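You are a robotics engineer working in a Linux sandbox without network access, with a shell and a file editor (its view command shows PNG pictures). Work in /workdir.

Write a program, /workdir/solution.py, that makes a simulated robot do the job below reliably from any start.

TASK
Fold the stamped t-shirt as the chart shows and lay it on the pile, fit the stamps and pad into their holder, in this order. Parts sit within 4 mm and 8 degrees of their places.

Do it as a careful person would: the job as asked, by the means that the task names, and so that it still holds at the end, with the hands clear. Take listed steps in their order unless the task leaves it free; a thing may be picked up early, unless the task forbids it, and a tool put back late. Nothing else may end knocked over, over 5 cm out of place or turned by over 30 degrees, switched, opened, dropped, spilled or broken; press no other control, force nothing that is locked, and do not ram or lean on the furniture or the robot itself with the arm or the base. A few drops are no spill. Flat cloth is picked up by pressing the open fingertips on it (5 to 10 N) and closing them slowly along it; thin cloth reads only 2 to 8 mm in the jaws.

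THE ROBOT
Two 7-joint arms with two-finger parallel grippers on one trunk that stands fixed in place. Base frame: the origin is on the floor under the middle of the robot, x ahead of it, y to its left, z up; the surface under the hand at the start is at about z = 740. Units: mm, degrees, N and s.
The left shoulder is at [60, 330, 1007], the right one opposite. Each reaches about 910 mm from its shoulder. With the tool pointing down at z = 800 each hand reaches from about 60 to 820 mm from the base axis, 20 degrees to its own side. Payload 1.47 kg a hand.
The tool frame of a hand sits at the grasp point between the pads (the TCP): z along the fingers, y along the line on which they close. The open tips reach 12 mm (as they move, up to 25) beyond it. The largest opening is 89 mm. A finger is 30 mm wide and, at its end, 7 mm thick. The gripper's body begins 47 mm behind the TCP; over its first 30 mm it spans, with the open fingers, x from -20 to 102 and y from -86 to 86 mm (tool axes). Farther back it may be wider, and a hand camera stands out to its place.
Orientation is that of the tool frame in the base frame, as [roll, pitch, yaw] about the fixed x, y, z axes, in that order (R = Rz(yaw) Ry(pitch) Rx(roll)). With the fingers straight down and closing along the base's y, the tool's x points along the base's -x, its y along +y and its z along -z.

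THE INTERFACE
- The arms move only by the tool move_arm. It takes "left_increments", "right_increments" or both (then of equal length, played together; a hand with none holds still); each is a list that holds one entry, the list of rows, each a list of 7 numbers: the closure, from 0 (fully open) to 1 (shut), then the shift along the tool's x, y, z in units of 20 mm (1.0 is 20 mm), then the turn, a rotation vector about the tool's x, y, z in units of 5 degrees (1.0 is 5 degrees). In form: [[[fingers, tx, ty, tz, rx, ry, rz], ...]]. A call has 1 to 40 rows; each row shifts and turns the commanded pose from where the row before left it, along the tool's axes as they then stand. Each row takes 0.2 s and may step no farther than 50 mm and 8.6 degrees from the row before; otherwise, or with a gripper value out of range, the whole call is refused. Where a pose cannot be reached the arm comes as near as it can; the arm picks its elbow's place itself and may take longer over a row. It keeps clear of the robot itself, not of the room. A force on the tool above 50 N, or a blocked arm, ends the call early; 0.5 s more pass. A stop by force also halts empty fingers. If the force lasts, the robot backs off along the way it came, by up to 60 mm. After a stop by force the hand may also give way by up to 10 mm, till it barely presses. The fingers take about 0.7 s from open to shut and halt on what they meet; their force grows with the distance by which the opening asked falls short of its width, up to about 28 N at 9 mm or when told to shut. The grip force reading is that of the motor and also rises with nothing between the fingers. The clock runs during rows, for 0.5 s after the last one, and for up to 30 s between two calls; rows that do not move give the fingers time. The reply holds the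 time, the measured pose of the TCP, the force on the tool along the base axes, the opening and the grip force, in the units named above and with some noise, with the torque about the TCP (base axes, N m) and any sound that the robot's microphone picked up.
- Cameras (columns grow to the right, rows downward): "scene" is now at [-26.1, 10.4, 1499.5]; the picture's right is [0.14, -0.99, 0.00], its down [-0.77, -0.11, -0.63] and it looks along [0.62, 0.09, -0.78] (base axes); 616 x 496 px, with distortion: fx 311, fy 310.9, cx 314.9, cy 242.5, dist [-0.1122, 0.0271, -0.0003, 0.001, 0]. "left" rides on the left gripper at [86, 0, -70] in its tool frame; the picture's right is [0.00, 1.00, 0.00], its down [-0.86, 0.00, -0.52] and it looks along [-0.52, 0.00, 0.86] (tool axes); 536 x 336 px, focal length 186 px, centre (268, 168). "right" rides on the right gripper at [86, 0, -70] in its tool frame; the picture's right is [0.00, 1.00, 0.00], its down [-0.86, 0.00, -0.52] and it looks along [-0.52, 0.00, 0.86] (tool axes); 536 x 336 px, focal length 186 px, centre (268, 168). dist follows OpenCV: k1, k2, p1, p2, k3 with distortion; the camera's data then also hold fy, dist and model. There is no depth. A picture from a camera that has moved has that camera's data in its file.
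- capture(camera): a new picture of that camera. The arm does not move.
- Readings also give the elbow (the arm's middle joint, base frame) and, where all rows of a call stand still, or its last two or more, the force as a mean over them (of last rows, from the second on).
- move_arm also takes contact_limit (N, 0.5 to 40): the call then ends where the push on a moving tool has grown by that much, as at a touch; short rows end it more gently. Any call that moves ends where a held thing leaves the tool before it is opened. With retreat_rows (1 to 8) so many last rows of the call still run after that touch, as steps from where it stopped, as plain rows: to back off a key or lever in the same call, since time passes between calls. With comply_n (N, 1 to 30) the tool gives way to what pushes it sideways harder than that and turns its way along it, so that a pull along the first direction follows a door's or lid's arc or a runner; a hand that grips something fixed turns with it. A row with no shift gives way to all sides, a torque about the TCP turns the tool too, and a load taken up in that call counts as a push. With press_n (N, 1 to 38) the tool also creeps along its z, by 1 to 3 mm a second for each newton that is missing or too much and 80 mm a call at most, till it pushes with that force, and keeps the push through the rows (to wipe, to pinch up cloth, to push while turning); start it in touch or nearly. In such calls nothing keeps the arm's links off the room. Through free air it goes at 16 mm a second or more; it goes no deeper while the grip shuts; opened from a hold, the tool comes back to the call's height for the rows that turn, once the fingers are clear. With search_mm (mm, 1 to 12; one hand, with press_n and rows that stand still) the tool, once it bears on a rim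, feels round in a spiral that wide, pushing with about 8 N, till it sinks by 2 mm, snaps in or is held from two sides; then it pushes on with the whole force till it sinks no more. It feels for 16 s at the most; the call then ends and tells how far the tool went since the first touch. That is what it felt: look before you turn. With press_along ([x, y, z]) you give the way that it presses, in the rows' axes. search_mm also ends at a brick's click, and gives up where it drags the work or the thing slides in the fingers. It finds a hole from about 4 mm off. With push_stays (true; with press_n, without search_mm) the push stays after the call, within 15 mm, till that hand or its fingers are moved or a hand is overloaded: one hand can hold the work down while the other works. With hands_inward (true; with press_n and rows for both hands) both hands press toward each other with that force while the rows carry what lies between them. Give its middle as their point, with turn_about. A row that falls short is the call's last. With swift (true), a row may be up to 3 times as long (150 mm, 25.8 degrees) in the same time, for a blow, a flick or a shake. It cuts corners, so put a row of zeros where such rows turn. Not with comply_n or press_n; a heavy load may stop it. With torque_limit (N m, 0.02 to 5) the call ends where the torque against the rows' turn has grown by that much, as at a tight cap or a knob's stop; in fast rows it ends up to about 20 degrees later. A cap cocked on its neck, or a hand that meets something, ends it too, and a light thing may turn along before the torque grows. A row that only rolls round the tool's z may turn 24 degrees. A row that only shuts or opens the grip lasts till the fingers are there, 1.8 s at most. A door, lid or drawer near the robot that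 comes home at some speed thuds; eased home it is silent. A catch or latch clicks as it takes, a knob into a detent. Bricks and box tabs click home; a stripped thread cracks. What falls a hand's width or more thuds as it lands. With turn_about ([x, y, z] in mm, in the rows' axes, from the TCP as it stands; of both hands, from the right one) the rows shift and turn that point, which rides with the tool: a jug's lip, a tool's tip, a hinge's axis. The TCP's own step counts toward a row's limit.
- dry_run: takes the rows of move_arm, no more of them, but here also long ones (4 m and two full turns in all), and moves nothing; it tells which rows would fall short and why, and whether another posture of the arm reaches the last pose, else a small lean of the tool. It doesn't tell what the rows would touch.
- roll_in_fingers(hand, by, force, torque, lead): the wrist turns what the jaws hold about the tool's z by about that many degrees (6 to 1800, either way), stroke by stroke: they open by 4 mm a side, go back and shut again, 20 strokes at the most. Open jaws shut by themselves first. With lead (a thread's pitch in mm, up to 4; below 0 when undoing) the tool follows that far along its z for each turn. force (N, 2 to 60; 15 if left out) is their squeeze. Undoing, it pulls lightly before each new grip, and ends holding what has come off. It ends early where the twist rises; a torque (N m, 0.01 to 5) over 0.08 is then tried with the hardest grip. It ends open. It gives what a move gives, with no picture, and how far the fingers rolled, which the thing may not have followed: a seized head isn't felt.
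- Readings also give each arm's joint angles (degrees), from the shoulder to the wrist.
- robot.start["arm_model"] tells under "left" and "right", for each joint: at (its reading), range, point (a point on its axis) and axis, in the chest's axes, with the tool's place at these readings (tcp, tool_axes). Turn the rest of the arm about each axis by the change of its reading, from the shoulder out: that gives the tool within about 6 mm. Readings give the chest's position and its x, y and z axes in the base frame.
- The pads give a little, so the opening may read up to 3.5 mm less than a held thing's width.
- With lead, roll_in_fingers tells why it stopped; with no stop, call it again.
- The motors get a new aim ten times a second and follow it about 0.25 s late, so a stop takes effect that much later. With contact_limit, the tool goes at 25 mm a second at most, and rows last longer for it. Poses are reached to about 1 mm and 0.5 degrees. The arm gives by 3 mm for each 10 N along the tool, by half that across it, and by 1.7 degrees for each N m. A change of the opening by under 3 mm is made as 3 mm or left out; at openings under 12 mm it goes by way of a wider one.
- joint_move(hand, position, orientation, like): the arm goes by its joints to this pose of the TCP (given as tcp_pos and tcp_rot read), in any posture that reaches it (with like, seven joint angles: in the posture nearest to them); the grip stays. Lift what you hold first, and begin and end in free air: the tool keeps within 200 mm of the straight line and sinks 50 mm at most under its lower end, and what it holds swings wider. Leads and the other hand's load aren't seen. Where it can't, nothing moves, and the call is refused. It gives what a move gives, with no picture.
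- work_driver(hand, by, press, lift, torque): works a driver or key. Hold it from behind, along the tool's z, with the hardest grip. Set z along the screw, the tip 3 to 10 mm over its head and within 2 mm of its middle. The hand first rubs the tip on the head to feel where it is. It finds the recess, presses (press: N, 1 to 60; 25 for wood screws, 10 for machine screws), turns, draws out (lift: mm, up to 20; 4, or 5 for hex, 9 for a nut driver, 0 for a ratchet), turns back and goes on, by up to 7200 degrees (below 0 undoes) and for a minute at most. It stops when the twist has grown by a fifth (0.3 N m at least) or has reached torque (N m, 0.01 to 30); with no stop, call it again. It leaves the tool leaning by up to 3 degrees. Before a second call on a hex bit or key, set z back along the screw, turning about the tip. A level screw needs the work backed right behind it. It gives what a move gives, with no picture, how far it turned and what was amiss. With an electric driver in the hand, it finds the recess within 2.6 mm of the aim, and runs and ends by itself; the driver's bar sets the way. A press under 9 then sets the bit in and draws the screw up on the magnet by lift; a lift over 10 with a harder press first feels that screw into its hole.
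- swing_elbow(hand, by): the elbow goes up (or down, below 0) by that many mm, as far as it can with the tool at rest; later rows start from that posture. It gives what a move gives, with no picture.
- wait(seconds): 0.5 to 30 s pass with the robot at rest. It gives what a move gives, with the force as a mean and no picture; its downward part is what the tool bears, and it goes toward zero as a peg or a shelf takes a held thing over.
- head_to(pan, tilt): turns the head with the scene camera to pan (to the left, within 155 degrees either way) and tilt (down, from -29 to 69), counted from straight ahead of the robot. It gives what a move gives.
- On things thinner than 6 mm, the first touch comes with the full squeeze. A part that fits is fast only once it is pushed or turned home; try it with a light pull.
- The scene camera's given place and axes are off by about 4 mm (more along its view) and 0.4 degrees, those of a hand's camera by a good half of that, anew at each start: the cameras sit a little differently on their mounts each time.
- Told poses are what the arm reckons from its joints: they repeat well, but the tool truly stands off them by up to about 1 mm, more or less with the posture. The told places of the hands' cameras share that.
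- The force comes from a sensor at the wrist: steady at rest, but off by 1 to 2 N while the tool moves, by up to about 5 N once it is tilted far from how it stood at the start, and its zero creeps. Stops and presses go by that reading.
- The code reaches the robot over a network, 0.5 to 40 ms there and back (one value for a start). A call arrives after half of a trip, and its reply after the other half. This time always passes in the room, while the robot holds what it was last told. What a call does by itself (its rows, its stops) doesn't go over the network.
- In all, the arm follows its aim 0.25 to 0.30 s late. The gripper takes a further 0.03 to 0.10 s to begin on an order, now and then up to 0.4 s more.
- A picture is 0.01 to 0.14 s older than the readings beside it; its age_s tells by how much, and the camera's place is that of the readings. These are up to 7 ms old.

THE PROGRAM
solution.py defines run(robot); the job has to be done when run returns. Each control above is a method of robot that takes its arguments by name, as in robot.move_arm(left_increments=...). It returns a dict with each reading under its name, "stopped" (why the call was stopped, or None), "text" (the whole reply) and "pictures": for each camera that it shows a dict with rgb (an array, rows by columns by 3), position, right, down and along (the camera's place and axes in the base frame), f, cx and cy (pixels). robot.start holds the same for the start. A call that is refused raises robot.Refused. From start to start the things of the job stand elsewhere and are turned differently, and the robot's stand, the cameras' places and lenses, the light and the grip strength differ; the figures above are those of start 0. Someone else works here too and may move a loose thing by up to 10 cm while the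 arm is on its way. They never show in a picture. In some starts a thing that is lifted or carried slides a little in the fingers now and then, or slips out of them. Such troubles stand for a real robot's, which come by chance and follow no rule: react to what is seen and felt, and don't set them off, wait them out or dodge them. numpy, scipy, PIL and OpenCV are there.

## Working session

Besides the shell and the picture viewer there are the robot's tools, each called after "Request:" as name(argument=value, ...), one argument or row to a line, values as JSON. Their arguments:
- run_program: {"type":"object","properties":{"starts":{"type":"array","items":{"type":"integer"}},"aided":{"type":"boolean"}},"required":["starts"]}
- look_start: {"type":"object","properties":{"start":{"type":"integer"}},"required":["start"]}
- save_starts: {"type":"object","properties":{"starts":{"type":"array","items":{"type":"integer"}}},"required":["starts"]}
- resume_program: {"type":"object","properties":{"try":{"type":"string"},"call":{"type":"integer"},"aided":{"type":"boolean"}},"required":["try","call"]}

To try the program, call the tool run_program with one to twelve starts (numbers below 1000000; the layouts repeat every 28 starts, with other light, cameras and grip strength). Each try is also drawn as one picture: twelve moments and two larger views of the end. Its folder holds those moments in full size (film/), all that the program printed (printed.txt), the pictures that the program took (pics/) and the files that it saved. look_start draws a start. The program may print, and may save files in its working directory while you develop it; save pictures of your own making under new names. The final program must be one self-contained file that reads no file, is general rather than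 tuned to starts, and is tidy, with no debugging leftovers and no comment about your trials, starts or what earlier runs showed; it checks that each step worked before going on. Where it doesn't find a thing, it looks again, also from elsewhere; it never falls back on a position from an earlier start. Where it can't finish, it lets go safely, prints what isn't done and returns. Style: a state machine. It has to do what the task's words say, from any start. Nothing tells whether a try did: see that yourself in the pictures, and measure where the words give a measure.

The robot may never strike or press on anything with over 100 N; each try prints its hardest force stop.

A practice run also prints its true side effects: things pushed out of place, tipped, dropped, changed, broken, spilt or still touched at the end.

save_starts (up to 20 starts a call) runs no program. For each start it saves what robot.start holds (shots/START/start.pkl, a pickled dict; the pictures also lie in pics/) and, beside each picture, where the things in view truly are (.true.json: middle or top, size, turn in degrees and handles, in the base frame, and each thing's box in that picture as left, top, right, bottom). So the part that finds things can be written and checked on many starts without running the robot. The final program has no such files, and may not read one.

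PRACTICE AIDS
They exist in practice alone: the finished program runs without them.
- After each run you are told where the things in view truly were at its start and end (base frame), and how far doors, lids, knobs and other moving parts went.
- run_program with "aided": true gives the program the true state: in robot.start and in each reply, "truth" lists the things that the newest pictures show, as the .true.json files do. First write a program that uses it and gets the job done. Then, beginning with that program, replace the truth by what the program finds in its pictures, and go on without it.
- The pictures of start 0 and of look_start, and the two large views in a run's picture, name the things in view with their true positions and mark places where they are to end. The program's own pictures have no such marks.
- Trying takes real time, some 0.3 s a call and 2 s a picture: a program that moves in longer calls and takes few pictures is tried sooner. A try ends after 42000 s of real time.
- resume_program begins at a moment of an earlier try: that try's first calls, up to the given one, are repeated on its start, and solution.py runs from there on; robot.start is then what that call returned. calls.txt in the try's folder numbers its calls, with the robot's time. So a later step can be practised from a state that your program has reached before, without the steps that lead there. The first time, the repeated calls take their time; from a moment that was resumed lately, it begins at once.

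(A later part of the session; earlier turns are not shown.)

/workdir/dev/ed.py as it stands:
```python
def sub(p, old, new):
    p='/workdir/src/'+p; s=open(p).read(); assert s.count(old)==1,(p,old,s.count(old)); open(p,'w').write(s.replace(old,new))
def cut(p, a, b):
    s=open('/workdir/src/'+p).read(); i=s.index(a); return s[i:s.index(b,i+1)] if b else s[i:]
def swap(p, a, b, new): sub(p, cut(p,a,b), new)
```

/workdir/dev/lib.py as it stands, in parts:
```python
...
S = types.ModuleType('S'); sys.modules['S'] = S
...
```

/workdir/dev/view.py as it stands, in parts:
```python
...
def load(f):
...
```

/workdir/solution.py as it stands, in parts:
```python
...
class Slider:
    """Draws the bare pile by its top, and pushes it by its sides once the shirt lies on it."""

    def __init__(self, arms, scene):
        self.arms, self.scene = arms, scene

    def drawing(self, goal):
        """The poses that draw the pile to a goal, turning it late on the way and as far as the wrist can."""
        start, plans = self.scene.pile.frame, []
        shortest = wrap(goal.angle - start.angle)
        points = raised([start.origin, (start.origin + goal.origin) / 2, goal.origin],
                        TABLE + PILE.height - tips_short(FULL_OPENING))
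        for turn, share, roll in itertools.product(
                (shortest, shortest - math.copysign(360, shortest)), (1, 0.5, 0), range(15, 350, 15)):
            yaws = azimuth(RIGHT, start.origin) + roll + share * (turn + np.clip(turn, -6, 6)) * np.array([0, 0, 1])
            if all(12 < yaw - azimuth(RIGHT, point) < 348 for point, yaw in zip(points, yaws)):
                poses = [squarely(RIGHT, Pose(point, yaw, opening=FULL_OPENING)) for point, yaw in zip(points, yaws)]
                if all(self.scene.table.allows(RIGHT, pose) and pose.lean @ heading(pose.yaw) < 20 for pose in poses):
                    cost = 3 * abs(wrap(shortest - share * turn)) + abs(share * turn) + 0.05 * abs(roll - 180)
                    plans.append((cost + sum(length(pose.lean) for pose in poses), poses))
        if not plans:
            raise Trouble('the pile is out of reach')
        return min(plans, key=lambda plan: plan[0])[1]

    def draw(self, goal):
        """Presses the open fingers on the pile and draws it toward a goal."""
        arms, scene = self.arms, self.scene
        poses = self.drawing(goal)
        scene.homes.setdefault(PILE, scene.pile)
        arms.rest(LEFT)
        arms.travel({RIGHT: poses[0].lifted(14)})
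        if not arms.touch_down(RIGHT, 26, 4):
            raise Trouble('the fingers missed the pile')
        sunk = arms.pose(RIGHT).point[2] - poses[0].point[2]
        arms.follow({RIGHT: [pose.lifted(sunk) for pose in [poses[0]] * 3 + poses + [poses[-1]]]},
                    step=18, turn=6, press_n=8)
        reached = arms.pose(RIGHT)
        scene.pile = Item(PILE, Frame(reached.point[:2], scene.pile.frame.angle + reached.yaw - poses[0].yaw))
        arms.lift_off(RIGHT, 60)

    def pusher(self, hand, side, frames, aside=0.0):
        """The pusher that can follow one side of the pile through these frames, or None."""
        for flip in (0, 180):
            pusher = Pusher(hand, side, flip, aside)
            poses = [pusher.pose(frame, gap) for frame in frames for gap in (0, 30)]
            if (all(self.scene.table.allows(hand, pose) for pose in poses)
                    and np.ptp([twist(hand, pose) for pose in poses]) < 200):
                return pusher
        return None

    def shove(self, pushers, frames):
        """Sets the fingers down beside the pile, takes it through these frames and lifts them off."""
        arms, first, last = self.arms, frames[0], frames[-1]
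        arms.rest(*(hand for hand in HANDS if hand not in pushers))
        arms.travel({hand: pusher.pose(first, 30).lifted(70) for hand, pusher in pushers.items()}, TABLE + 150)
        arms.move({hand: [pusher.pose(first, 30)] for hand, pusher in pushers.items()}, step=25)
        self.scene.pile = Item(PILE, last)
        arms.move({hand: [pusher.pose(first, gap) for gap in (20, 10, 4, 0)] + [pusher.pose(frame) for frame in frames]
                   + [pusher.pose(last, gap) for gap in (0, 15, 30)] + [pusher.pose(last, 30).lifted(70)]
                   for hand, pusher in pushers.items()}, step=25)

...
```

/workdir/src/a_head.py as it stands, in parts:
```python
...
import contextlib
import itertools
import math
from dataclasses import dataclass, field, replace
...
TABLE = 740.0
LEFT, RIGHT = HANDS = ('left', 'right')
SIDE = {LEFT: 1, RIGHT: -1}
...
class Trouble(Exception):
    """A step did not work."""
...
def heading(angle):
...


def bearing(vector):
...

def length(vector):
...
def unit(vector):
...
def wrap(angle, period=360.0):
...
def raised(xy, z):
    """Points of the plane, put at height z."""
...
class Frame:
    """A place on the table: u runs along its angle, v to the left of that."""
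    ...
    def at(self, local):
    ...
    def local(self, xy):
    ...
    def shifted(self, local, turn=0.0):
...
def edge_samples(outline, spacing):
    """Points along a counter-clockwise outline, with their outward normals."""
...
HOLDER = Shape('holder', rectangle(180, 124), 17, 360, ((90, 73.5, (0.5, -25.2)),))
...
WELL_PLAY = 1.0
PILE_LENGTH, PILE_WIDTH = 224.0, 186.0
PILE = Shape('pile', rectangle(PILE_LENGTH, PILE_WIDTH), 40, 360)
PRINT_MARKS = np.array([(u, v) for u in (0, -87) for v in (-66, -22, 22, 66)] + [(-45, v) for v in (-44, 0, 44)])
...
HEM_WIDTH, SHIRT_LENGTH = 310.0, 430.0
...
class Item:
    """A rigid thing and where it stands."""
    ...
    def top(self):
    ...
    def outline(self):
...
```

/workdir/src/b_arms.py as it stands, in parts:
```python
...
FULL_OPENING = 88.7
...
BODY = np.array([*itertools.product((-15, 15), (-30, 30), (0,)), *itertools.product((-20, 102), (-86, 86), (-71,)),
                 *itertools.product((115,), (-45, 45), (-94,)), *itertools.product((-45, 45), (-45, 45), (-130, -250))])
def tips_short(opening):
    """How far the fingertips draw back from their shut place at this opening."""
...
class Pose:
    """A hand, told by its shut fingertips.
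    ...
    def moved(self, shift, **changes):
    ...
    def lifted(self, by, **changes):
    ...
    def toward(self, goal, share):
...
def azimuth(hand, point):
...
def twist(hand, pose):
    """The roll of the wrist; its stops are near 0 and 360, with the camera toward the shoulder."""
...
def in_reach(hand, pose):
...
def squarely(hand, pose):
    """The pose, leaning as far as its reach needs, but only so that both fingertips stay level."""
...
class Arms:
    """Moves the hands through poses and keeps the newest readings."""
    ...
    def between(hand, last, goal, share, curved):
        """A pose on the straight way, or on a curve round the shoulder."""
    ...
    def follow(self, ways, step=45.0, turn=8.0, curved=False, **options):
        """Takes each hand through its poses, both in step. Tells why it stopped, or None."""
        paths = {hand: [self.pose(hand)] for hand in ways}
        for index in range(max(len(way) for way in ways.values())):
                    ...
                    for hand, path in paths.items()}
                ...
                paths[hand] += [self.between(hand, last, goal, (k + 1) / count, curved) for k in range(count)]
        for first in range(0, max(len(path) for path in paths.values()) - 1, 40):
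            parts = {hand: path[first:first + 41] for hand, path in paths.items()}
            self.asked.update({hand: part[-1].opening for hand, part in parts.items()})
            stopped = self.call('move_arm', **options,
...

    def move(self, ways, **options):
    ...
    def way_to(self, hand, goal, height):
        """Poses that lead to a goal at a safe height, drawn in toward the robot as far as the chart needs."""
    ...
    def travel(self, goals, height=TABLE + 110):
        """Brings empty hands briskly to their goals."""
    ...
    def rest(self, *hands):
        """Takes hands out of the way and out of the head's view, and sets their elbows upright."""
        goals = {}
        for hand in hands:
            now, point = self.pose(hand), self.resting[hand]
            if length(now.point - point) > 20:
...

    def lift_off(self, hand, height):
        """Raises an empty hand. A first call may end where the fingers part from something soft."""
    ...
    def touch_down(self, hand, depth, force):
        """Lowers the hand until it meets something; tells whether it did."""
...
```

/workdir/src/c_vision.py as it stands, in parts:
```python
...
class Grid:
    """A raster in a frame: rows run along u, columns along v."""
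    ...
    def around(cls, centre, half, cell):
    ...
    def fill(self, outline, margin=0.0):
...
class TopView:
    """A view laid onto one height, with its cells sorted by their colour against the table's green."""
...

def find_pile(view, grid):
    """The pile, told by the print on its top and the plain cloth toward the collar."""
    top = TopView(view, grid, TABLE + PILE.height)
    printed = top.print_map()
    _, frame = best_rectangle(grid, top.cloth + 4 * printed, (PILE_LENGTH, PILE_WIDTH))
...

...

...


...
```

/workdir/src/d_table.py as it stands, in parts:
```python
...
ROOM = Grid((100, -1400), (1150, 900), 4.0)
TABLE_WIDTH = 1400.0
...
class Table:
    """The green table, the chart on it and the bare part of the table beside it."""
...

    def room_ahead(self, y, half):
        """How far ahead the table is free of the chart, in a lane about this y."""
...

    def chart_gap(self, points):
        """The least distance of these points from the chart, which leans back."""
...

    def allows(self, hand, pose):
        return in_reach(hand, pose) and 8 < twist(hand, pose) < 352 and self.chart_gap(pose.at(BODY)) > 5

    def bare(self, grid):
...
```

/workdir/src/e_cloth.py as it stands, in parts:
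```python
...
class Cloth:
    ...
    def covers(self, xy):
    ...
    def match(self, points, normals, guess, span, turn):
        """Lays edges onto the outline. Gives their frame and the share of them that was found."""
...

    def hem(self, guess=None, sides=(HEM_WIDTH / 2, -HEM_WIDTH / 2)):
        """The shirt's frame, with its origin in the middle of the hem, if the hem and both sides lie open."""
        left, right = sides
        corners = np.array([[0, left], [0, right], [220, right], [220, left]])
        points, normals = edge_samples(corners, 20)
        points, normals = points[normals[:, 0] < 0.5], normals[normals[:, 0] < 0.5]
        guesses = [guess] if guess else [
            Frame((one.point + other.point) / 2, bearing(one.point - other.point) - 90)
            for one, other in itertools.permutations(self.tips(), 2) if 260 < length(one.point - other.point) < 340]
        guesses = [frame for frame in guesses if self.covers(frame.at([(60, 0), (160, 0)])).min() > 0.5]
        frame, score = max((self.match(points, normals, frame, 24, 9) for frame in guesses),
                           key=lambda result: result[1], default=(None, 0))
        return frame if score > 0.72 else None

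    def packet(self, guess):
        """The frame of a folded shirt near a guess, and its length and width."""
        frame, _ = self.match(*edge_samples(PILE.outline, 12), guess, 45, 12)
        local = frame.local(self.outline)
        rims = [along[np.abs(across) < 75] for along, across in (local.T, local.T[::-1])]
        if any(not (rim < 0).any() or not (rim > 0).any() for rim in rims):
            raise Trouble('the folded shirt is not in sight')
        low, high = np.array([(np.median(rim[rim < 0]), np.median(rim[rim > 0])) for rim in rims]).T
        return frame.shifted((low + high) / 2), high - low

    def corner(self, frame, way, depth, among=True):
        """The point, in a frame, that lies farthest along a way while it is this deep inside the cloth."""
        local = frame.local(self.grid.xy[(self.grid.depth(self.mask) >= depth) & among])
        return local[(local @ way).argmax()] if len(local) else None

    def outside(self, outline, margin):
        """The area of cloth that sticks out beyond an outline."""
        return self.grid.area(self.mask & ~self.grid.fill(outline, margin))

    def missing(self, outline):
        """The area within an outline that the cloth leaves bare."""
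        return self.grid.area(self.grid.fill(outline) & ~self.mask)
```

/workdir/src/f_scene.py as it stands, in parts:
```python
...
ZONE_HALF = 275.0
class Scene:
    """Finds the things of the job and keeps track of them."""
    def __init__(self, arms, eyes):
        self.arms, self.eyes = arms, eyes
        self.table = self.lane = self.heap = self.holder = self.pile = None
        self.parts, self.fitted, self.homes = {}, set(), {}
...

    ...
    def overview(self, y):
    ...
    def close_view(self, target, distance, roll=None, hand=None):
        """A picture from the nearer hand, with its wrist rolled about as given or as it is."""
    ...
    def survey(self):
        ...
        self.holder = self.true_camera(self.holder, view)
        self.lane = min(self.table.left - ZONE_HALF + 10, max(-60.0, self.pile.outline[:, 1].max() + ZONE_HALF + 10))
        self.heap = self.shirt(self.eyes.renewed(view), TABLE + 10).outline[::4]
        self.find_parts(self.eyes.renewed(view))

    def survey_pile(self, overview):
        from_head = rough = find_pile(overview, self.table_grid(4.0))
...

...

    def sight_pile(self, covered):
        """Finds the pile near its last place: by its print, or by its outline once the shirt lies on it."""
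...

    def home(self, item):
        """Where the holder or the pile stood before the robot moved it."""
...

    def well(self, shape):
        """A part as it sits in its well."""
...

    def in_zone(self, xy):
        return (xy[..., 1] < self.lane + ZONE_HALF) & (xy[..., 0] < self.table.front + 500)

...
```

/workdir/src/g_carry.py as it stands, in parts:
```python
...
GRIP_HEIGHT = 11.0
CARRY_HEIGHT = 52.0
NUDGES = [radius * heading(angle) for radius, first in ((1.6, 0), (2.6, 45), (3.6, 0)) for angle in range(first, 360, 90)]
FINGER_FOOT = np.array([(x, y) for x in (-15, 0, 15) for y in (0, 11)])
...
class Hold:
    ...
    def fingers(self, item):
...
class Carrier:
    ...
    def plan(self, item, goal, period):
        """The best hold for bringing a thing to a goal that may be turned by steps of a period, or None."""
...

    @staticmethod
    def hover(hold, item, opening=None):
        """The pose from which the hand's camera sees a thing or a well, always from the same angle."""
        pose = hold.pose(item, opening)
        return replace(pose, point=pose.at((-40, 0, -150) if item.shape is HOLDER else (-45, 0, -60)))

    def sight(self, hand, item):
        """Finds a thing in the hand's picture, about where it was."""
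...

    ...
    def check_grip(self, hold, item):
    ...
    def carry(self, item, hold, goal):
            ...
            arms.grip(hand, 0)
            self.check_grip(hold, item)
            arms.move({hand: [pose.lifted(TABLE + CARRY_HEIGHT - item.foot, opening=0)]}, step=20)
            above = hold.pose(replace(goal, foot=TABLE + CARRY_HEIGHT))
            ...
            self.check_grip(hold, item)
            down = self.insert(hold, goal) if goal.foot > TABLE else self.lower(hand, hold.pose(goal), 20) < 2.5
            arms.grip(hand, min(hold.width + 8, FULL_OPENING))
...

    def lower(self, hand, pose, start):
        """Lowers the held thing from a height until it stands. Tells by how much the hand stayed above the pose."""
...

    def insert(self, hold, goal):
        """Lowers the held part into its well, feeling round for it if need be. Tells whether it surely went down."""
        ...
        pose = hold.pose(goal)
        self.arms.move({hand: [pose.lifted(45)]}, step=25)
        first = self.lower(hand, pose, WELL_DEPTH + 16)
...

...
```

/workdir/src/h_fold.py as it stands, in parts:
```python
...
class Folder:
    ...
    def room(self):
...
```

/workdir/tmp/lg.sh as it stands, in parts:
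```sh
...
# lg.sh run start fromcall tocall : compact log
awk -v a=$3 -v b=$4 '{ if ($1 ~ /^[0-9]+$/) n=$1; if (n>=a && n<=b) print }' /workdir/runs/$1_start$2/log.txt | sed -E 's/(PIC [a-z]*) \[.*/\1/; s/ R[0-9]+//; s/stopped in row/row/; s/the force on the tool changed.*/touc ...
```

```bash
cd /workdir && cat tmp/t11.py; python3 tmp/t11.py 014 336 337 341 350 354 360 362 338 2>&1 | cut -c1-170 | tail -50
```

```text
import sys; sys.path.insert(0,'/workdir/dev')
from lib import *
run=sys.argv[1]; SH={p.name.split()[0]:p for p in (*S.PARTS,S.HOLDER)}
for s in sys.argv[2:]:
    L=log(run,s); T=truths(run,s); out=[]; n=0; first=False
    for l in L:
        if l[:1].isdigit(): n=int(l.split()[0])
        if '.. plan' in l and "'" in l: shape=SH[re.findall(r"'([a-z]+)\(",l)[0]]; hand=re.findall("'(left|right)', ([0-9.]*), (-?[0-9]*)",l)[0]
        if 'insert' in l and 'PIC' in l: first=True; pn=n
        if '.. lower' in l and first:
            first=False; t=T[n-1]; h=titem(S.HOLDER,t); p=titem(shape,t); w=h.frame.shifted(shape.well)
            ln=[x for x in L if x.startswith(f'{n-1} ')][0]; tcp=np.array(eval(re.findall(r'[lr](\[[^]]*\])',ln)[0]))
            d=state(run,s,pn); v=rview(run,s,pn); hs=S.Item(S.HOLDER,S.Frame(d['holder'][1],d['holder'][2])); filled={x for x in S.PARTS if x.name in d['fitted']}
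            f,sc=S.fit(v,hs,4,2,filled,0.2)
            out.append(f"{shape.name[:3]}{hand[0][0]}{hand[2]} {l.split()[-1]} off{np.round(p.frame.origin-w.origin).astype(int)} a{S.wrap(p.frame.angle-w.angle,shape.period)*(shape is not S.ROUND):.0f} est{np.round(f.frame.shifted(shape.well).origin-w.origin,1)} {S.wrap(f.frame.angle-w.angle):.1f} sc{sc:.2f}")
    print(s,' | '.join(out))
336 hexl0 9.0 off[-1  2] a1 est[-0.3 -0.4] 0.4 sc0.45 | roul0 -0.2 off[-2  1] a0 est[-1.   0.9] 0.1 sc0.49 | inkl-8 -0.5 off[0 1] a1 est[-1.2  1. ] 0.2 sc0.44 | obll0 0.1
337 inkl0 8.8 off[-1  2] a0 est[-0.5  1.7] -0.6 sc0.43 | roul0 0.3 off[0 0] a0 est[0.1 0.1] 0.0 sc0.39 | obll0 0.1 off[ 0 -1] a-1 est[-0.4  0.7] -0.2 sc0.46 | squl0 0.4 o
341 squl0 -0.5 off[0 0] a0 est[-1.4 -1.6] -0.1 sc0.39 | inkl0 8.8 off[-2  1] a0 est[-1.2 -1.4] -0.2 sc0.44 | roul0 0.0 off[-1  0] a-0 est[-0.9 -1.6] 0.0 sc0.40 | obll0 0.
350 inkl0 -0.1 off[-1 -3] a1 est[-1.3 -0.3] 0.8 sc0.37 | obll-8 0.2 off[ 0 -1] a1 est[-0.2 -0.3] 0.9 sc0.39 | roul-8 -0.1 off[3 0] a0 est[2.  0.8] 0.7 sc0.40 | hexl-16 0.
354 inkl0 8.7 off[-2  0] a0 est[-0.8  0.4] -0.2 sc0.41 | roul0 0.2 off[0 1] a-0 est[-0.3  1.1] 0.2 sc0.38 | squl0 0.4 off[0 2] a0 est[0.8 0.1] 0.3 sc0.43 | obll0 -0.2 off
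360 squr0 2.7 off[-1  1] a0 est[-0.6  0.6] 0.3 sc0.30 | roul-16 3.5 off[ 0 -1] a0 est[-3.1 -1.9] 0.8 sc0.36 | oblr-8 3.9 off[ 2 -1] a0 est[ 1.8 -0.3] 0.3 sc0.31 | rour0 1
362 inkl0 8.8 off[0 1] a0 est[ 0.5 -0.6] 0.3 sc0.38 | roul0 -0.9 off[0 2] a-0 est[ 0.2 -0.3] 0.4 sc0.39 | obll-16 -0.2 off[-1 -1] a1 est[-0.3 -1.3] 0.6 sc0.40 | squl0 9.0
338 
```

```bash
cd /workdir && for f in runs/01[34]_start*/log.txt; do n=$(grep -c '.. plan (' $f); grep -B1 -E "left the tool|not squarely|slipped" $f | grep -E "^[0-9]" | sed -E 's/ R[0-9]+//; s/j\[[^]]*\] //g; s/<[a-z_]*<[a-z_]* / /' | cut -c1-140 | sed "s|^|$(echo $f | cut -c6-17) ($n) |" | awk '/STOP|carry/' | head -6; done
```

```text
013_start60/ (8) 74 slide_pile<fetch_pile 4 t95 r[442, -898, 816] j7:-166 o88.8 F[0, 0, 0] STOP stopped in row 3 (right hand): the held thing left the tool; 
013_start60/ (8) 127 pick_up<carry 3 t180 r[515, 255, 827] j7:70 o0.0 F[0, 0, 0] STOP stopped in row 3 (right hand): the held thing left the tool; the comman
013_start63/ (8) 90 slide_pile<fetch_pile 4 t122 r[478, -968, 818] j7:130 o88.8 F[0, 0, 0] STOP stopped in row 3 (right hand): the held thing left the tool; 
013_start63/ (8) 98 slide_pile<fetch_pile 4 t139 r[491, -957, 820] j7:67 o88.8 F[0, 0, 0] STOP stopped in row 3 (right hand): the held thing left the tool; t
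013_start63/ (8) 120 slide_pile<return_pile 4 t189 r[518, -949, 819] j7:-49 o88.8 F[0, 0, 0] STOP stopped in row 3 (right hand): the held thing left the tool
013_start68/ (10) 105 slide_pile<fetch_pile 4 t146 r[380, -435, 824] j7:-157 o88.8 F[0, 0, 0] STOP stopped in row 3 (right hand): the held thing left the tool
013_start70/ (3) 66 pick_up<carry 3 t95 l[714, 55, 826] j7:121 o73.6 F[0, 0, -2] 
013_start70/ (3) 67 carry 13 t98 l[688, 497, 824] j7:133 o0.0 F[0, 0, 0] STOP stopped in row 13 (left hand): the held thing left the tool; the commanded pose
013_start76/ (19) 119 pick_up<carry 3 t160 l[401, 229, 830] j7:58 o0.0 F[0, 0, 0] STOP stopped in row 3 (left hand): the held thing left the tool; the command
013_start76/ (19) 179 pick_up<carry 3 t244 l[760, 154, 827] j7:-65 o73.7 F[0, 0, -2] 
013_start76/ (19) 180 carry 17 t248 l[622, 167, 829] j7:-112 o0.0 F[0, 0, 0] STOP stopped in row 12 (left hand): the held thing left the tool; the commanded p
014_start338 (5) 62 carry 3 t97 l[442, 132, 822] o70.0 F[0, 0, -1] 
014_start338 (5) 63 carry 7 t99 l[431, 316, 821] o0.0 F[0, 0, 0] STOP stopped in row 6 (left hand): the held thing left the tool; the commanded pose is now t
014_start350 (13) 229 grip<carry 1 t445 l[503, 246, 775] o0.0 F[0, 0, 0] 
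014_start360 (30) 93 grip<carry 1 t164 l[329, -208, 775] o0.0 F[0, 0, -1] 
014_start362 (12) 327 grip<carry 1 t537 l[386, 329, 775] o0.0 F[0, 0, 0] 
```

```bash
cd /workdir && cp -r src /workdir/tmp/src_016 && cat > tmp/e.py <<'E'
import sys; sys.path.insert(0,'/workdir/dev')
from ed import *
# ---- arms
sub('b_arms.py', """        for first in range(0, max(len(path) for path in paths.values()) - 1, 40):
            parts = {hand: path[first:first + 41] for hand, path in paths.items()}
""", """        size = 40 if options.keys() & {'press_n', 'swift'} else 16
        for first in range(0, max(len(path) for path in paths.values()) - 1, size):
            parts = {hand: path[first:first + size + 1] for hand, path in paths.items()}
""")
sub('b_arms.py', """        goals = {}
        for hand in hands:
""", """        goals, (near, far) = {}, sorted(HANDS, key=lambda hand: self.pose(hand).point[0])
        ahead, aside, _ = self.pose(far).point - self.pose(near).point
        if near in hands and ahead > 150 and abs(aside) < 150:
            self.follow({near: [self.pose(near).moved([0, 130 * SIDE[near], 0])]})
        for hand in hands:
""")
sub('b_arms.py', '''"""Takes hands out of the way and out of the head's view, and sets their elbows upright."""''',
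 '''"""Takes hands out of the way and out of the head's view, and sets their elbows upright.

        A hand that stands under the other arm first comes out sideways.
        """''')
# ---- table
swap('d_table.py', "    def room_ahead(", "    def chart_gap(", '''    def room_for_shirt(self, y):
        """How far ahead the chart lets the collar of a shirt come, spread in a lane about this y."""
        foot = self.chart.at([(0, v) for v in np.linspace(-1, 1, 60) * self.chart_width / 2])
        aside = np.abs(foot[:, 1] - y)
        return (foot[:, 0] + 0.4 * np.maximum(aside - 55, 0))[aside < 260].min(initial=self.front + 560)

''')
sub('d_table.py', """        return in_reach(hand, pose) and 8 < twist(hand, pose) < 352 and self.chart_gap(pose.at(BODY)) > 5
""", """        body = pose.at(BODY)
        return (in_reach(hand, pose) and 8 < twist(hand, pose) < 352
                and self.chart_gap(body) > 5 and body[:, 1].min() > self.left - TABLE_WIDTH + 25)
""")
# ---- cloth
swap('e_cloth.py', "    def hem(self", "    def corner(", '''    def hem(self, guess=None, sides=(HEM_WIDTH / 2, -HEM_WIDTH / 2)):
        """The shirt's frame, with its origin in the middle of the hem, if the hem and both sides lie open."""
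        left, right = sides
        corners = np.array([[0, left], [0, right], [220, right], [220, left]])
        points, normals = edge_samples(corners, 20)
        points, normals = points[normals[:, 0] < 0.5], normals[normals[:, 0] < 0.5]
        guesses = [guess] if guess else [
            Frame((one.point + other.point) / 2, bearing(one.point - other.point) - 90)
            for one, other in itertools.permutations(self.tips(), 2) if 260 < length(one.point - other.point) < 340]
        guesses = [frame for frame in guesses if self.covers(frame.at([(60, 0), (160, 0)])).min() > 0.5]
        frame, score = max((self.match(points, normals, frame, 24, 9) for frame in guesses),
                           key=lambda result: result[1], default=(None, 0))
        return frame if score > 0.72 else None

    def edges(self, frame, places):
        """Where the cloth ends to the left and to the right of a frame's axis, at these places along it."""
        along, across = frame.local(self.points).T
        rows = [across[np.abs(along - place) < 6] for place in places]
        if min(len(row) for row in rows) == 0:
            raise Trouble('the shirt does not lie as it was laid')
        return np.array([(row.max(), row.min()) for row in rows]).T

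    def ends(self, frame, half):
        """Where the cloth begins and ends along a frame's axis, within this distance of it."""
        far, near = self.edges(frame.shifted((0, 0), -90), np.linspace(-half, half, 7))
        return np.median(near), np.median(far)

    def centred(self, frame, places):
        """The frame, laid onto the cloth's middle line as it runs at these places along it."""
        slope, offset = np.polyfit(places, self.edges(frame, places).mean(axis=0), 1)
        return frame.shifted((0, offset), math.degrees(math.atan(slope)))

    def packet(self, guess):
        """The frame of a folded shirt near a guess, and its length and width."""
        places = np.linspace(-85, 75, 9)
        frame = self.centred(self.match(*edge_samples(PILE.outline, 12), guess, 45, 12)[0], places)
        (left, right), (near, far) = self.edges(frame, places), self.ends(frame, 65)
        return frame.shifted(((near + far) / 2, 0)), np.array([far - near, np.median(left - right)])

''')
# ---- scene
sub('f_scene.py', """        self.lane = min(self.table.left - ZONE_HALF + 10, max(-60.0, self.pile.outline[:, 1].max() + ZONE_HALF + 10))
""", """        self.lane = self.best_lane()
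""")
sub('f_scene.py', "    def survey_pile(", '''    def best_lane(self):
        """The y along which the shirt is spread: clear of the pile, and farther left where that gives it more room."""
        table = self.table
        least = max(-60 if 280 < table.front < 375 else 0, self.pile.outline[:, 1].max() + ZONE_HALF + 10)
        return min(np.minimum(least + np.arange(0, 70, 10), table.left - 235),
                   key=lambda lane: lane + 4 * max(table.front + SHIRT_LENGTH - table.room_for_shirt(lane), 0))

    def survey_pile(''')
swap('f_scene.py', "    def sight_pile(", "    def home(", '''    def sight_pile(self):
        """Finds the pile near its last place, by its print or by that of the shirt that lies on it."""
        view = self.close_view(self.pile.top, 340, hand=RIGHT)
        grid = Grid.around(self.pile.frame.origin, 240, 2.0)
        seen = find_pile(view, grid, STACK_HEIGHT if self.cover else PILE.height)
        if seen:
            self.pile = replace(seen, frame=seen.frame.shifted(*self.cover)) if self.cover else seen
        elif self.cover:
            raise Trouble('the pile is not where it was')
        else:
            self.survey_pile(self.overview(self.pile.top[1]))
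        return self.pile

''')
sub('f_scene.py', "self.heap = self.holder = self.pile = None", "self.heap = self.holder = self.pile = self.cover = None")
sub('f_scene.py', "    def in_zone(", '''    def relief(self, item):
        """How high the things stand that a carried thing has to pass over, on the room's grid."""
        known = ROOM.fill(self.table.outline, 70) | self.table.spare
        things = [(other.outline, other.top[2] - TABLE) for other in (self.holder, *self.parts.values())
                  if other.shape is not item.shape]
        things += [(outline, 75) for outline in (self.pile.outline, self.heap) if outline is not None]
        return np.max([45 * ~known] + [height * ROOM.fill(outline, 10) for outline, height in things], axis=0)

    def in_zone(''')
sub('c_vision.py', 'def find_pile(view, grid):', 'def find_pile(view, grid, height=PILE.height):')
sub('c_vision.py', "    top = TopView(view, grid, TABLE + PILE.height)\n    printed", "    top = TopView(view, grid, TABLE + height)\n    printed")
sub('a_head.py', "PILE_LENGTH, PILE_WIDTH = 224.0, 186.0\n", "PILE_LENGTH, PILE_WIDTH, STACK_HEIGHT = 224.0, 186.0, 62.0\n")
# ---- carrier
sub('g_carry.py', "CARRY_HEIGHT = 52.0\n", "CARRY_HEIGHT = 9.0\n")
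swap('g_carry.py', "            arms.move({hand: [pose.lifted(TABLE + CARRY", "            self.check_grip(hold, item)\n            down", """            above = self.hover(hold, goal, height=42) if goal.foot > TABLE else hold.pose(goal).lifted(CARRY_HEIGHT)
            arms.move({hand: self.skim(hold, item, above)}, step=36)
""")
sub('g_carry.py', "self.lower(hand, hold.pose(goal), 20) < 2.5", "self.lower(hand, hold.pose(goal), CARRY_HEIGHT) < 2.5")
swap('g_carry.py', "    @staticmethod\n    def hover(", "    def sight(", '''    @staticmethod
    def hover(hold, item, opening=None, height=60):
        """The pose from which the hand's camera sees a thing or a well."""
        pose = hold.pose(item, opening)
        return replace(pose, point=pose.at((-40, 0, -150) if item.shape is HOLDER else (-45, 0, -height)))

''')
sub('g_carry.py', "    def lower(", '''    def skim(self, hold, item, goal):
        """Poses that carry a thing to a goal just clear of the table and of what stands on it, so that it cannot fall far."""
        hand, relief, start = hold.hand, self.scene.relief(item), self.arms.pose(hold.hand)
        level = start.point[2] - item.foot + TABLE
        hull = cv2.convexHull(np.float32(np.vstack([item.outline, hold.fingers(item)])))[:, 0]
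        hull = Frame(start.point[:2], start.yaw).local(hull)
        corners = self.arms.way_to(hand, goal.lifted(level - goal.point[2]), level)[:-1]
        poses = corners[:1]
        for last, following in zip(corners, corners[1:]):
            count = 1 + int(max(length(following.point - last.point) / 28, abs(following.yaw - last.yaw) / 7))
            poses += [Arms.between(hand, last, following, (k + 1) / count, True) for k in range(count)]
        heights = [relief[ROOM.fill(Frame(pose.point[:2], pose.yaw).at(hull))].max() for pose in poses]
        return [Pose(raised(pose.point[:2], level + height + CARRY_HEIGHT), pose.yaw, hold.lean * heading(pose.yaw))
                for pose, height in zip(poses, ndimage.maximum_filter1d(heights, 3))] + [goal]

    def lower(''')
sub('g_carry.py', "self.arms.move({hand: [pose.lifted(45)]}, step=25)", "self.arms.move({hand: [pose.lifted(38)]}, step=25)")
E
python3 tmp/e.py
cat > src/g_pile.py <<'E'
# ---------------------------------------------------------------- sliding the pile

CURVE = 0.09


@dataclass(frozen=True)
class Pusher:
    """Open fingers against a side of the pile, leaning clear of what lies on it.

    The side is the angle of its normal in the pile's frame. A flip of 180 has the camera over the pile.
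    """
    hand: str
    side: float
    flip: float
    lean: float

    def pose(self, pile, gap=0.0):
        face, half = pile.shifted((0, 0), self.side), abs(PILE.outline[0] @ heading(self.side))
        spot = raised(face.at((half + 13.5 + gap, 0)), TABLE + 5 + 0.2 * self.lean)
        tips = Pose(spot, face.angle + 180 + self.flip, -self.lean * face.u, FULL_OPENING)
        return replace(tips, point=tips.at((0, 0, tips_short(FULL_OPENING))))


def course(pile, goal, side):
    """The frames through which a push from one side takes the pile toward a goal, curving by CURVE degrees a mm at most."""
    face = goal.shifted((0, 0), side)
    distance, aside = face.local(pile.origin)
    first = wrap(pile.angle - goal.angle)
    turn = np.clip(-first, -CURVE * distance, CURVE * distance)
    spare = CURVE * distance - abs(turn)
    bulge = np.clip(6 * (bearing((distance, aside)) - first - turn / 2), -spare, spare)
    shares = np.linspace(0, 1, 2 + int(distance / 22))
    angles = first + shares * (turn + bulge * (1 - shares))
    drifts = np.append(0, np.cumsum(np.tan(np.radians(angles[1:] + angles[:-1]) / 2))) * distance * shares[1]
    return [Frame(face.at((distance * (1 - share), aside - drift)), goal.angle + angle)
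            for share, drift, angle in zip(shares, drifts, angles)]


class Slider:
    """Draws the bare pile by its top, and pushes it by its sides once the shirt lies on it."""

    def __init__(self, arms, scene):
        self.arms, self.scene = arms, scene

    def drawing(self, goal):
        """The poses that draw the pile to a goal, turning it on the near part of the table and as far as the wrist can."""
        start, plans = self.scene.pile.frame, []
        shortest, way = wrap(goal.angle - start.angle), goal.origin - start.origin
        middle = start.origin + way * [0.75 if way[0] < 0 else 0.25, 0.4]
        turned = goal.origin - unit(goal.origin - middle) * min(50, 0.3 * length(way))
        points = raised([start.origin, middle, turned, goal.origin], TABLE + PILE.height - tips_short(FULL_OPENING))
        for turn, share, roll in itertools.product(
                (shortest, shortest - math.copysign(360, shortest)), (1, 0.5, 0), range(15, 350, 15)):
            yaws = azimuth(RIGHT, start.origin) + roll + share * (turn + np.clip(turn, -6, 6)) * np.array([0, 0, 1, 1])
            if all(12 < yaw - azimuth(RIGHT, point) < 348 for point, yaw in zip(points, yaws)):
                poses = [squarely(RIGHT, Pose(point, yaw, opening=FULL_OPENING)) for point, yaw in zip(points, yaws)]
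                if all(self.scene.table.allows(RIGHT, pose) and pose.lean @ heading(pose.yaw) < 20 for pose in poses):
                    cost = 3 * abs(wrap(shortest - share * turn)) + abs(share * turn) + 0.05 * abs(roll - 180)
                    plans.append((cost + sum(length(pose.lean) for pose in poses), poses))
        if not plans:
            raise Trouble('the pile is out of reach')
        return min(plans, key=lambda plan: plan[0])[1]

    def draw(self, goal):
        """Presses the open fingers on the pile and draws it toward a goal."""
        arms, scene = self.arms, self.scene
        poses = self.drawing(goal)
        scene.homes.setdefault(PILE, scene.pile)
        arms.rest(LEFT)
        arms.travel({RIGHT: poses[0].lifted(14)})
        if not arms.touch_down(RIGHT, 26, 4):
            raise Trouble('the fingers missed the pile')
        sunk = arms.pose(RIGHT).point[2] - poses[0].point[2]
        arms.follow({RIGHT: [pose.lifted(sunk) for pose in [poses[0]] * 3 + poses + [poses[-1]]]},
                    step=18, turn=6, press_n=8)
        reached = arms.pose(RIGHT)
        scene.pile = Item(PILE, Frame(reached.point[:2], scene.pile.frame.angle + reached.yaw - poses[0].yaw))
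        arms.lift_off(RIGHT, 60)

    def pusher(self, hand, side, frames):
        """The pusher that can follow one side of the pile through these frames, or None."""
        table = self.scene.table
        if any(frame.origin[0] < table.front + 60 or table.chart_gap(raised(frame.at(PILE.outline), TABLE)) < 6
               for frame in frames[1:]):
            return None
        for lean, flip in itertools.product((12, 25), (0, 180)):
            pusher = Pusher(hand, side, flip, lean)
            poses = [pusher.pose(frames[0], 30), *map(pusher.pose, frames[::2]), pusher.pose(frames[-1], 30)]
            if all(table.allows(hand, pose) for pose in poses) and np.ptp([twist(hand, pose) for pose in poses]) < 200:
                return pusher
        return None

    def shove(self, pushers, frames):
        """Sets the fingers down beside the pile, takes it through these frames and lifts them off."""
        arms, first, last = self.arms, frames[0], frames[-1]
        arms.rest(*(hand for hand in HANDS if hand not in pushers))
        arms.travel({hand: pusher.pose(first, 30).lifted(70) for hand, pusher in pushers.items()}, TABLE + 150)
        arms.move({hand: [pusher.pose(first, 30)] for hand, pusher in pushers.items()}, step=25)
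        self.scene.pile = Item(PILE, last)
        arms.move({hand: [pusher.pose(first, gap) for gap in (20, 10, 4)] + [pusher.pose(frame) for frame in frames]
                   + [pusher.pose(last, gap) for gap in (0, 15, 30)] + [pusher.pose(last, 30).lifted(70)]
                   for hand, pusher in pushers.items()}, step=25)

    def turn(self, angle):
        """Turns the pile between both hands toward an angle, as far as one stroke can. Tells whether one could."""
        pile = self.scene.pile.frame
        wanted = wrap(angle - pile.angle)
        wanted += math.copysign(4, wanted)
        for size, side in itertools.product(np.arange(min(abs(wanted), 100), min(abs(wanted), 40) - 1, -10),
                                            range(0, 360, 90)):
            for turn in (size, -size) if abs(wanted) > 150 else (math.copysign(size, wanted),):
                frames = [pile.shifted((0, 0), step) for step in np.linspace(0, turn, 2 + int(size / 6))]
                if all(55 < (frame.angle + side) % 360 < 162 for frame in frames):
                    pushers = {hand: self.pusher(hand, side + 180 * (hand == RIGHT), frames) for hand in HANDS}
                    if all(pushers.values()):
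                        self.shove(pushers, frames)
                        return True
        return False

    def push(self, goal):
        """Pushes the pile toward a goal with the right hand. Tells whether there was a push to make.

        A short push across comes first where the long one cannot make up for it, since the long one sets the angle.
        """
        pile = self.scene.pile.frame
        errors = {side: goal.local(pile.origin) @ heading(side) for side in range(0, 360, 90)}
        sides = sorted((side for side in errors if errors[side] > 8), key=errors.get)
        if sides and length(course(pile, goal, sides[-1])[-1].origin - goal.origin) < 8:
            sides.reverse()
        for share, side in itertools.product((1, 0.7, 0.4), sides):
            frames = course(pile, goal, side)
            frames = frames[:1 + math.ceil(share * (len(frames) - 1))]
            pusher = self.pusher(RIGHT, side, frames)
            if pusher:
                self.shove({RIGHT: pusher}, frames)
                return True
        return False

    def restore(self, home):
        """Makes one stroke that brings the covered pile nearer to its home. Tells whether there was one to make."""
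        pile, table = self.scene.pile.frame, self.scene.table
        if abs(wrap(home.angle - pile.angle)) < np.clip(CURVE * length(home.origin - pile.origin), 15, 25):
            return self.push(home)
        turntable = np.array([max(table.front + 125, 430), self.scene.lane / 2 - 90])
        return self.turn(home.angle) or self.push(Frame(turntable, pile.angle))


E
cat > tmp/t12.py <<'E'
import sys; sys.path.insert(0,'/workdir/dev')
from lib import *
import types
L=pickle.load(open('/workdir/tmp/layouts.pkl','rb'))
for n,d in sorted(L.items()):
    t=d['table']; sc=S.Scene(None,None); sc.table=S.Table(t[0],t[1],t[2],S.Frame(*t[3]),t[4],None)
    home=S.Frame(*d['pile']); sc.pile=S.Item(S.PILE,home); sc.lane=sc.best_lane()
    st=S.Frame(np.array([max(t[0]+110,440),sc.lane-215]),180.0)
    sl=S.Slider(None,sc); out=[]
    try:
        ps=sl.drawing(st); gap=min(sc.table.chart_gap(S.raised(S.Frame(p.point[:2],home.angle+p.yaw-ps[0].yaw).at(S.PILE.outline),740)) for a,b in zip(ps,ps[1:]) for s in np.linspace(0,1,12) for p in [a.toward(b,s)])
        out.append(f'draw{ps[-1].yaw-ps[0].yaw:.0f} gap{gap:.0f}')
    except S.Trouble as e: out.append(str(e))
    sc.pile=S.Item(S.PILE,st)
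    def shove(p,f): out.append(f"{'+'.join(f'{x.hand[0]}{x.side%360}' +'f'*(x.flip>0)+'L'*(x.lean>20) for x in p.values())}>{f[-1].origin[0]:.0f},{f[-1].origin[1]:.0f},{S.wrap(f[-1].angle):.0f}"); sc.pile=S.Item(S.PILE,f[-1].shifted((0,0),-4*np.sign(f[-1].angle-f[0].angle)*(len(p)>1)))
    sl.shove=shove; t0=time.time()
    for k in range(9):
        if sc.pile.frame.near(home,10,5) or not sl.restore(home): break
    p=sc.pile.frame
    print(n,'lane',round(sc.lane),'room',round(sc.table.room_for_shirt(sc.lane)-t[0]),st.origin.round(),*out,'ERR',round(S.length(p.origin-home.origin)),round(S.wrap(p.angle-home.angle)),round(time.time()-t0,1))
E
python3 tmp/t12.py
```

```text
0 lane 12 room 501 [ 462. -203.] draw-165 gap176 l270f+r90>462,-203,-110 l180f+r0>462,-203,-27 r180>582,-261,-21 r90>529,-400,-21 ERR 0 0 0.0
1 lane 0 room 514 [ 440. -215.] draw169 gap86 l270f+r90>440,-215,-110 l180f+r0f>440,-215,-24 l90+r270>440,-215,21 r90>499,-470,17 r0f>483,-475,17 ERR 0 0 0.0
2 lane -60 room 451 [ 466. -275.] draw181 gap134 l270f+r90>466,-275,-110 l180f+r0>466,-275,-24 l90+r270>466,-275,9 r180f>599,-268,5 r90>622,-529,5 ERR 0 0 0.0
3 lane 0 room 491 [ 510. -215.] draw169 gap145 l270f+r90>510,-215,-110 l180f+r0>510,-215,-24 l90+r270>510,-215,21 r90>589,-647,17 ERR 11 0 0.0
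4 lane -83 room 560 [ 440. -298.] draw-181 gap138 l270f+r90>440,-298,-110 l180f+r0>440,-298,-24 r180>540,-341,-19 r90>486,-964,-5 ERR 0 0 0.0
5 lane -60 room 469 [ 440. -275.] draw176 gap189 l270f+r90>440,-275,-110 l180f+r0>440,-275,-24 l90+r270>440,-275,14 r90>496,-507,10 ERR 6 0 0.0
7 lane -179 room 560 [ 458. -394.] draw-164 gap144 l270fL+r90>458,-394,-110 r0>531,-205,-114 l180f+r0>531,-205,-18 r180>776,-326,-22 ERR 662 0 0.0
12 lane 0 room 379 [ 440. -215.] draw171 gap91 l270f+r90f>440,-215,-110 l180f+r0>440,-215,-24 l90+r270>440,-215,19 r90>496,-528,15 r0>449,-541,15 ERR 0 0 0.0
14 lane -60 room 496 [ 440. -275.] draw177 gap91 l270f+r90>440,-275,-110 l180f+r0>440,-275,-24 l90+r270>440,-275,13 r90>484,-617,9 ERR 0 0 0.0
15 lane 0 room 419 [ 440. -215.] draw153 gap65 l270f+r90f>440,-215,-110 l270f+r90f>440,-215,146 l0f+r180f>440,-215,60 l90f+r270f>440,-215,29 r0f>322,-297,33 r90>476,-536,33 ERR 0 0 0.0
18 lane -60 room 470 [ 440. -275.] draw157 gap185 l270f+r90>440,-275,-110 l180f+r0>440,-275,-24 l90f+r270>440,-275,33 r0>384,-308,29 r90>527,-560,29 ERR 0 0 0.0
20 lane 29 room 430 [ 440. -186.] draw159 gap75 l270f+r90f>440,-186,-110 l180f+r0f>440,-186,-24 l90f+r270>440,-186,31 r90>491,-297,25 ERR 152 -3 0.0
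21 lane 50 room 429 [ 440. -165.] draw-166 gap33 l270f+r90f>440,-165,-130 r90f>386,-111,-134 r0>430,-65,-134 ERR 468 -114 0.0
24 lane -79 room 513 [ 440. -294.] draw155 gap64 l270f+r90>440,-294,-110 l180f+r0>440,-294,-24 l90f+r270>440,-294,35 r90>529,-492,20 r0f>391,-558,30 r90>522,-823,31 ERR 40 0 0.0
26 lane 0 room 453 [ 440. -215.] draw176 gap123 l270f+r90>440,-215,-110 l180f+r0f>440,-215,-24 l90+r270>440,-215,14 r90>467,-599,10 r0>445,-603,10 ERR 0 0 0.0
27 lane -60 room 472 [ 458. -275.] draw174 gap-1 l270f+r90>458,-275,-110 l180f+r0>458,-275,-24 l90+r270>458,-275,16 r180f>578,-253,12 ERR 575 0 0.0
```

```bash
cd /workdir && cat > tmp/e.py <<'E'
import sys; sys.path.insert(0,'/workdir/dev')
from ed import *
sub('g_pile.py', "way * [0.75 if way[0] < 0 else 0.25, 0.4]", "way * ([0.9, 0.25] if way[0] < 0 else [0.2, 0.4])")
sub('a_head.py', "import itertools\n", "import heapq\nimport itertools\n")
swap('g_pile.py', "    def pusher(", "    def shove(", '''    def pusher(self, hand, side, frames):
        """The pusher that can follow one side of the pile through these frames, or None."""
        for lean, flip in itertools.product((12, 25), (0, 180)):
            pusher = Pusher(hand, side, flip, lean)
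            poses = [pusher.pose(frames[0], 30), pusher.pose(frames[-1], 30), *map(pusher.pose, frames[2::3])]
            if (all(self.scene.table.allows(hand, pose) and pose.at((0, 0, -250))[0] > 215 for pose in poses)
                    and np.ptp([twist(hand, pose) for pose in poses]) < 200):
                return pusher
        return None

    def stays_clear(self, frames):
        """Whether the pile stays well on the table, off the chart and off what was set aside."""
        table = self.scene.table
        gaps = [table.chart_gap(raised(frame.at(edge_samples(PILE.outline, 40)[0]), TABLE)) for frame in frames]
        return (min(gaps) >= min(gaps[0], 32) and frames[-1].origin[1] < self.scene.lane + 40
                and all(frame.origin[0] > table.front + 70 for frame in frames[1:]))

    @staticmethod
    def strokes(pile, home):
        """What might be done next: the side that each hand takes, and the frames that the pile goes through."""
        wanted = wrap(home.angle - pile.angle)
        for side in range(0, 360, 90):
            facing = (pile.angle + side) % 360
            for turn in {np.clip(facing + turn, 42, 162) - facing for turn in (wanted, wanted - 20, wanted + 20, -70, -45, 45, 70)}:
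                if 42 < facing < 162 and abs(turn) > 12:
                    yield ({LEFT: side, RIGHT: side + 180},
                           [pile.shifted((0, 0), step) for step in np.linspace(0, turn, 2 + int(abs(turn) / 6))])
            if abs(wanted) < 30 and home.shifted((0, 0), side).local(pile.origin)[0] > 8:
                frames = course(pile, home, side)
                for share in (1, 0.75, 0.5):
                    yield {RIGHT: side}, frames[:1 + math.ceil(share * (len(frames) - 1))]
            for distance in (50, 110, 180):
                yield {RIGHT: side}, course(pile, pile.shifted(-distance * heading(side)), side)

    def next_stroke(self, home):
        """The first stroke of the series that brings the pile home best, or None if none is worth making."""
        def misfit(frame):
            return length(frame.origin - home.origin) + 2.5 * abs(wrap(frame.angle - home.angle))

        order, seen = itertools.count(), set()
        queue, best = [(0, next(order), 0, None, {}, [self.scene.pile.frame])], (math.inf, None)
        while queue and len(seen) < 120 and queue[0][0] < best[0]:
            _, _, effort, first, sides, frames = heapq.heappop(queue)
            pile = frames[-1]
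            key = (*np.round(pile.origin / 12), round(pile.angle % 360 / 6))
            if key in seen or sides and not self.stays_clear(frames):
                continue
            pushers = {hand: self.pusher(hand, side, frames) for hand, side in sides.items()}
            if all(pushers.values()):
                seen.add(key)
                first = first or pushers and (pushers, frames)
                best = min(best, (effort + misfit(pile), first), key=lambda result: result[0])
                for sides, frames in self.strokes(pile, home):
                    guess = effort + STROKE_COST + 0.35 * misfit(frames[-1])
                    heapq.heappush(queue, (guess, next(order), effort + STROKE_COST, first, sides, frames))
        return best[1]

''')
swap('g_pile.py', "    def turn(", None, "\n")
sub('g_pile.py', "CURVE = 0.09\n", "CURVE = 0.09\nSTROKE_COST = 13\n")
E
python3 tmp/e.py; sed -i 's/        if sc.pile.frame.near(home,10,5) or not sl.restore(home): break/        t0=time.time(); s=sl.next_stroke(home); tm=max(tm,time.time()-t0)\n        if not s: break\n        shove(*s)/; s/sl.shove=shove; t0=time.time()/tm=0/; s/round(time.time()-t0,1))/round(tm,1))/' tmp/t12.py; python3 tmp/t12.py
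```

```text
0 lane 12 room 501 [ 462. -203.] draw-165 gap176 l270f+r90>462,-203,-108 l180f+r0>462,-203,-21 r180>583,-257,-21 r90>529,-400,-21 ERR 0 0 0.0
1 lane 0 room 514 [ 440. -215.] draw169 gap86 r270>440,-395,-180 l270f+r90>440,-395,-110 l180f+r0>440,-395,-44 r270>477,-362,-48 l180+r0f>477,-362,-18 l90L+r270>477,-362,17 r90>504,-468,17 r0f>483,-475,17 ERR 0 0 0.3
2 lane -60 room 451 [ 466. -275.] draw181 gap134 l270f+r90>466,-275,-110 l180f+r0>466,-275,-18 r180>603,-315,-10 r90>596,-531,5 r180>622,-529,5 ERR 0 0 0.0
3 lane 0 room 491 [ 510. -215.] draw169 gap152 r270>510,-395,-180 l270fL+r90>510,-395,-110 r270>674,-468,-114 r180>601,-633,-114 ERR 29 -131 2.2
4 lane -83 room 560 [ 440. -298.] draw-181 gap144 l270f+r90>440,-298,-108 l180f+r0>440,-298,-18 r90>378,-624,-3 r90>382,-955,-5 ERR 104 0 0.7
5 lane -60 room 469 [ 440. -275.] draw176 gap189 l270f+r90>440,-275,-110 l180f+r0>440,-275,-18 l90+r270>440,-275,10 r90>485,-508,10 r180>502,-505,10 ERR 0 0 0.3
7 lane -179 room 560 [ 458. -394.] draw-164 gap144 l270f+r90>458,-394,-108 l180fL+r0>458,-394,-22 r180>641,-493,-27 r90>496,-928,-22 r180>525,-940,-22 ERR 0 0 0.0
12 lane 0 room 379 [ 440. -215.] draw171 gap93 r270>440,-395,-180 l270f+r90>440,-395,-110 l180f+r0>440,-395,-18 l90L+r270>440,-395,15 r90>468,-535,15 r0>449,-541,15 ERR 0 0 0.1
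14 lane -60 room 496 [ 440. -275.] draw177 gap103 r270>440,-455,-180 r0>490,-455,-180 l270fL+r90>490,-455,-135 r90>457,-417,-139 l270L+r90>457,-417,-108 l180fL+r0f>457,-417,-42 r270>493,-383,-46 l180+r0f>493,-383,-18 r0f>447,-364,-22 ERR 255 -31 1.9
15 lane 0 room 419 [ 440. -215.] draw153 gap69 r270>440,-395,-180 l270f+r90>440,-395,-110 l180f+r0>440,-395,-18 l90fL+r270>440,-395,33 r90>508,-516,33 r0f>476,-536,33 ERR 0 0 0.2
18 lane -60 room 470 [ 440. -275.] draw157 gap201 l270+r90>440,-275,132 l0f+r180>440,-275,42 r90>582,-458,31 r0>498,-509,29 r90>527,-560,29 ERR 0 0 0.3
20 lane 29 room 430 [ 440. -186.] draw159 gap75 r270>440,-366,-180 l270f+r90f>440,-366,-110 l180f+r0f>440,-366,-18 l90f+r270>440,-366,27 r0f>377,-397,27 ERR 4 0 0.0
21 lane 50 room 429 [ 440. -165.] draw-166 gap34 r270>440,-345,-180 l270f+r90f>440,-345,-108 r180f>399,-447,-112 l180fL+r0>399,-447,-67 l180f+r0>399,-447,-40 r180>436,-480,-40 r90f>401,-527,-35 r180f>416,-537,-33 ERR 4 -13 1.0
24 lane -79 room 513 [ 440. -294.] draw155 gap65 r270>440,-474,-180 r270>440,-654,-180 r270>440,-834,-180 r0>490,-834,-180 ERR 10 149 1.8
26 lane 0 room 453 [ 440. -215.] draw176 gap124 r270>440,-395,-180 l270f+r90>440,-395,-110 l180f+r0>440,-395,-18 l90L+r270>440,-395,10 r90>459,-600,10 r0>445,-603,10 ERR 0 0 0.3
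27 lane -60 room 472 [ 458. -275.] draw174 gap16 r270>458,-455,-180 r270>458,-635,-180 r270>458,-815,-180 r0>638,-815,-180 r0>688,-815,-180 ERR 10 168 2.1
```

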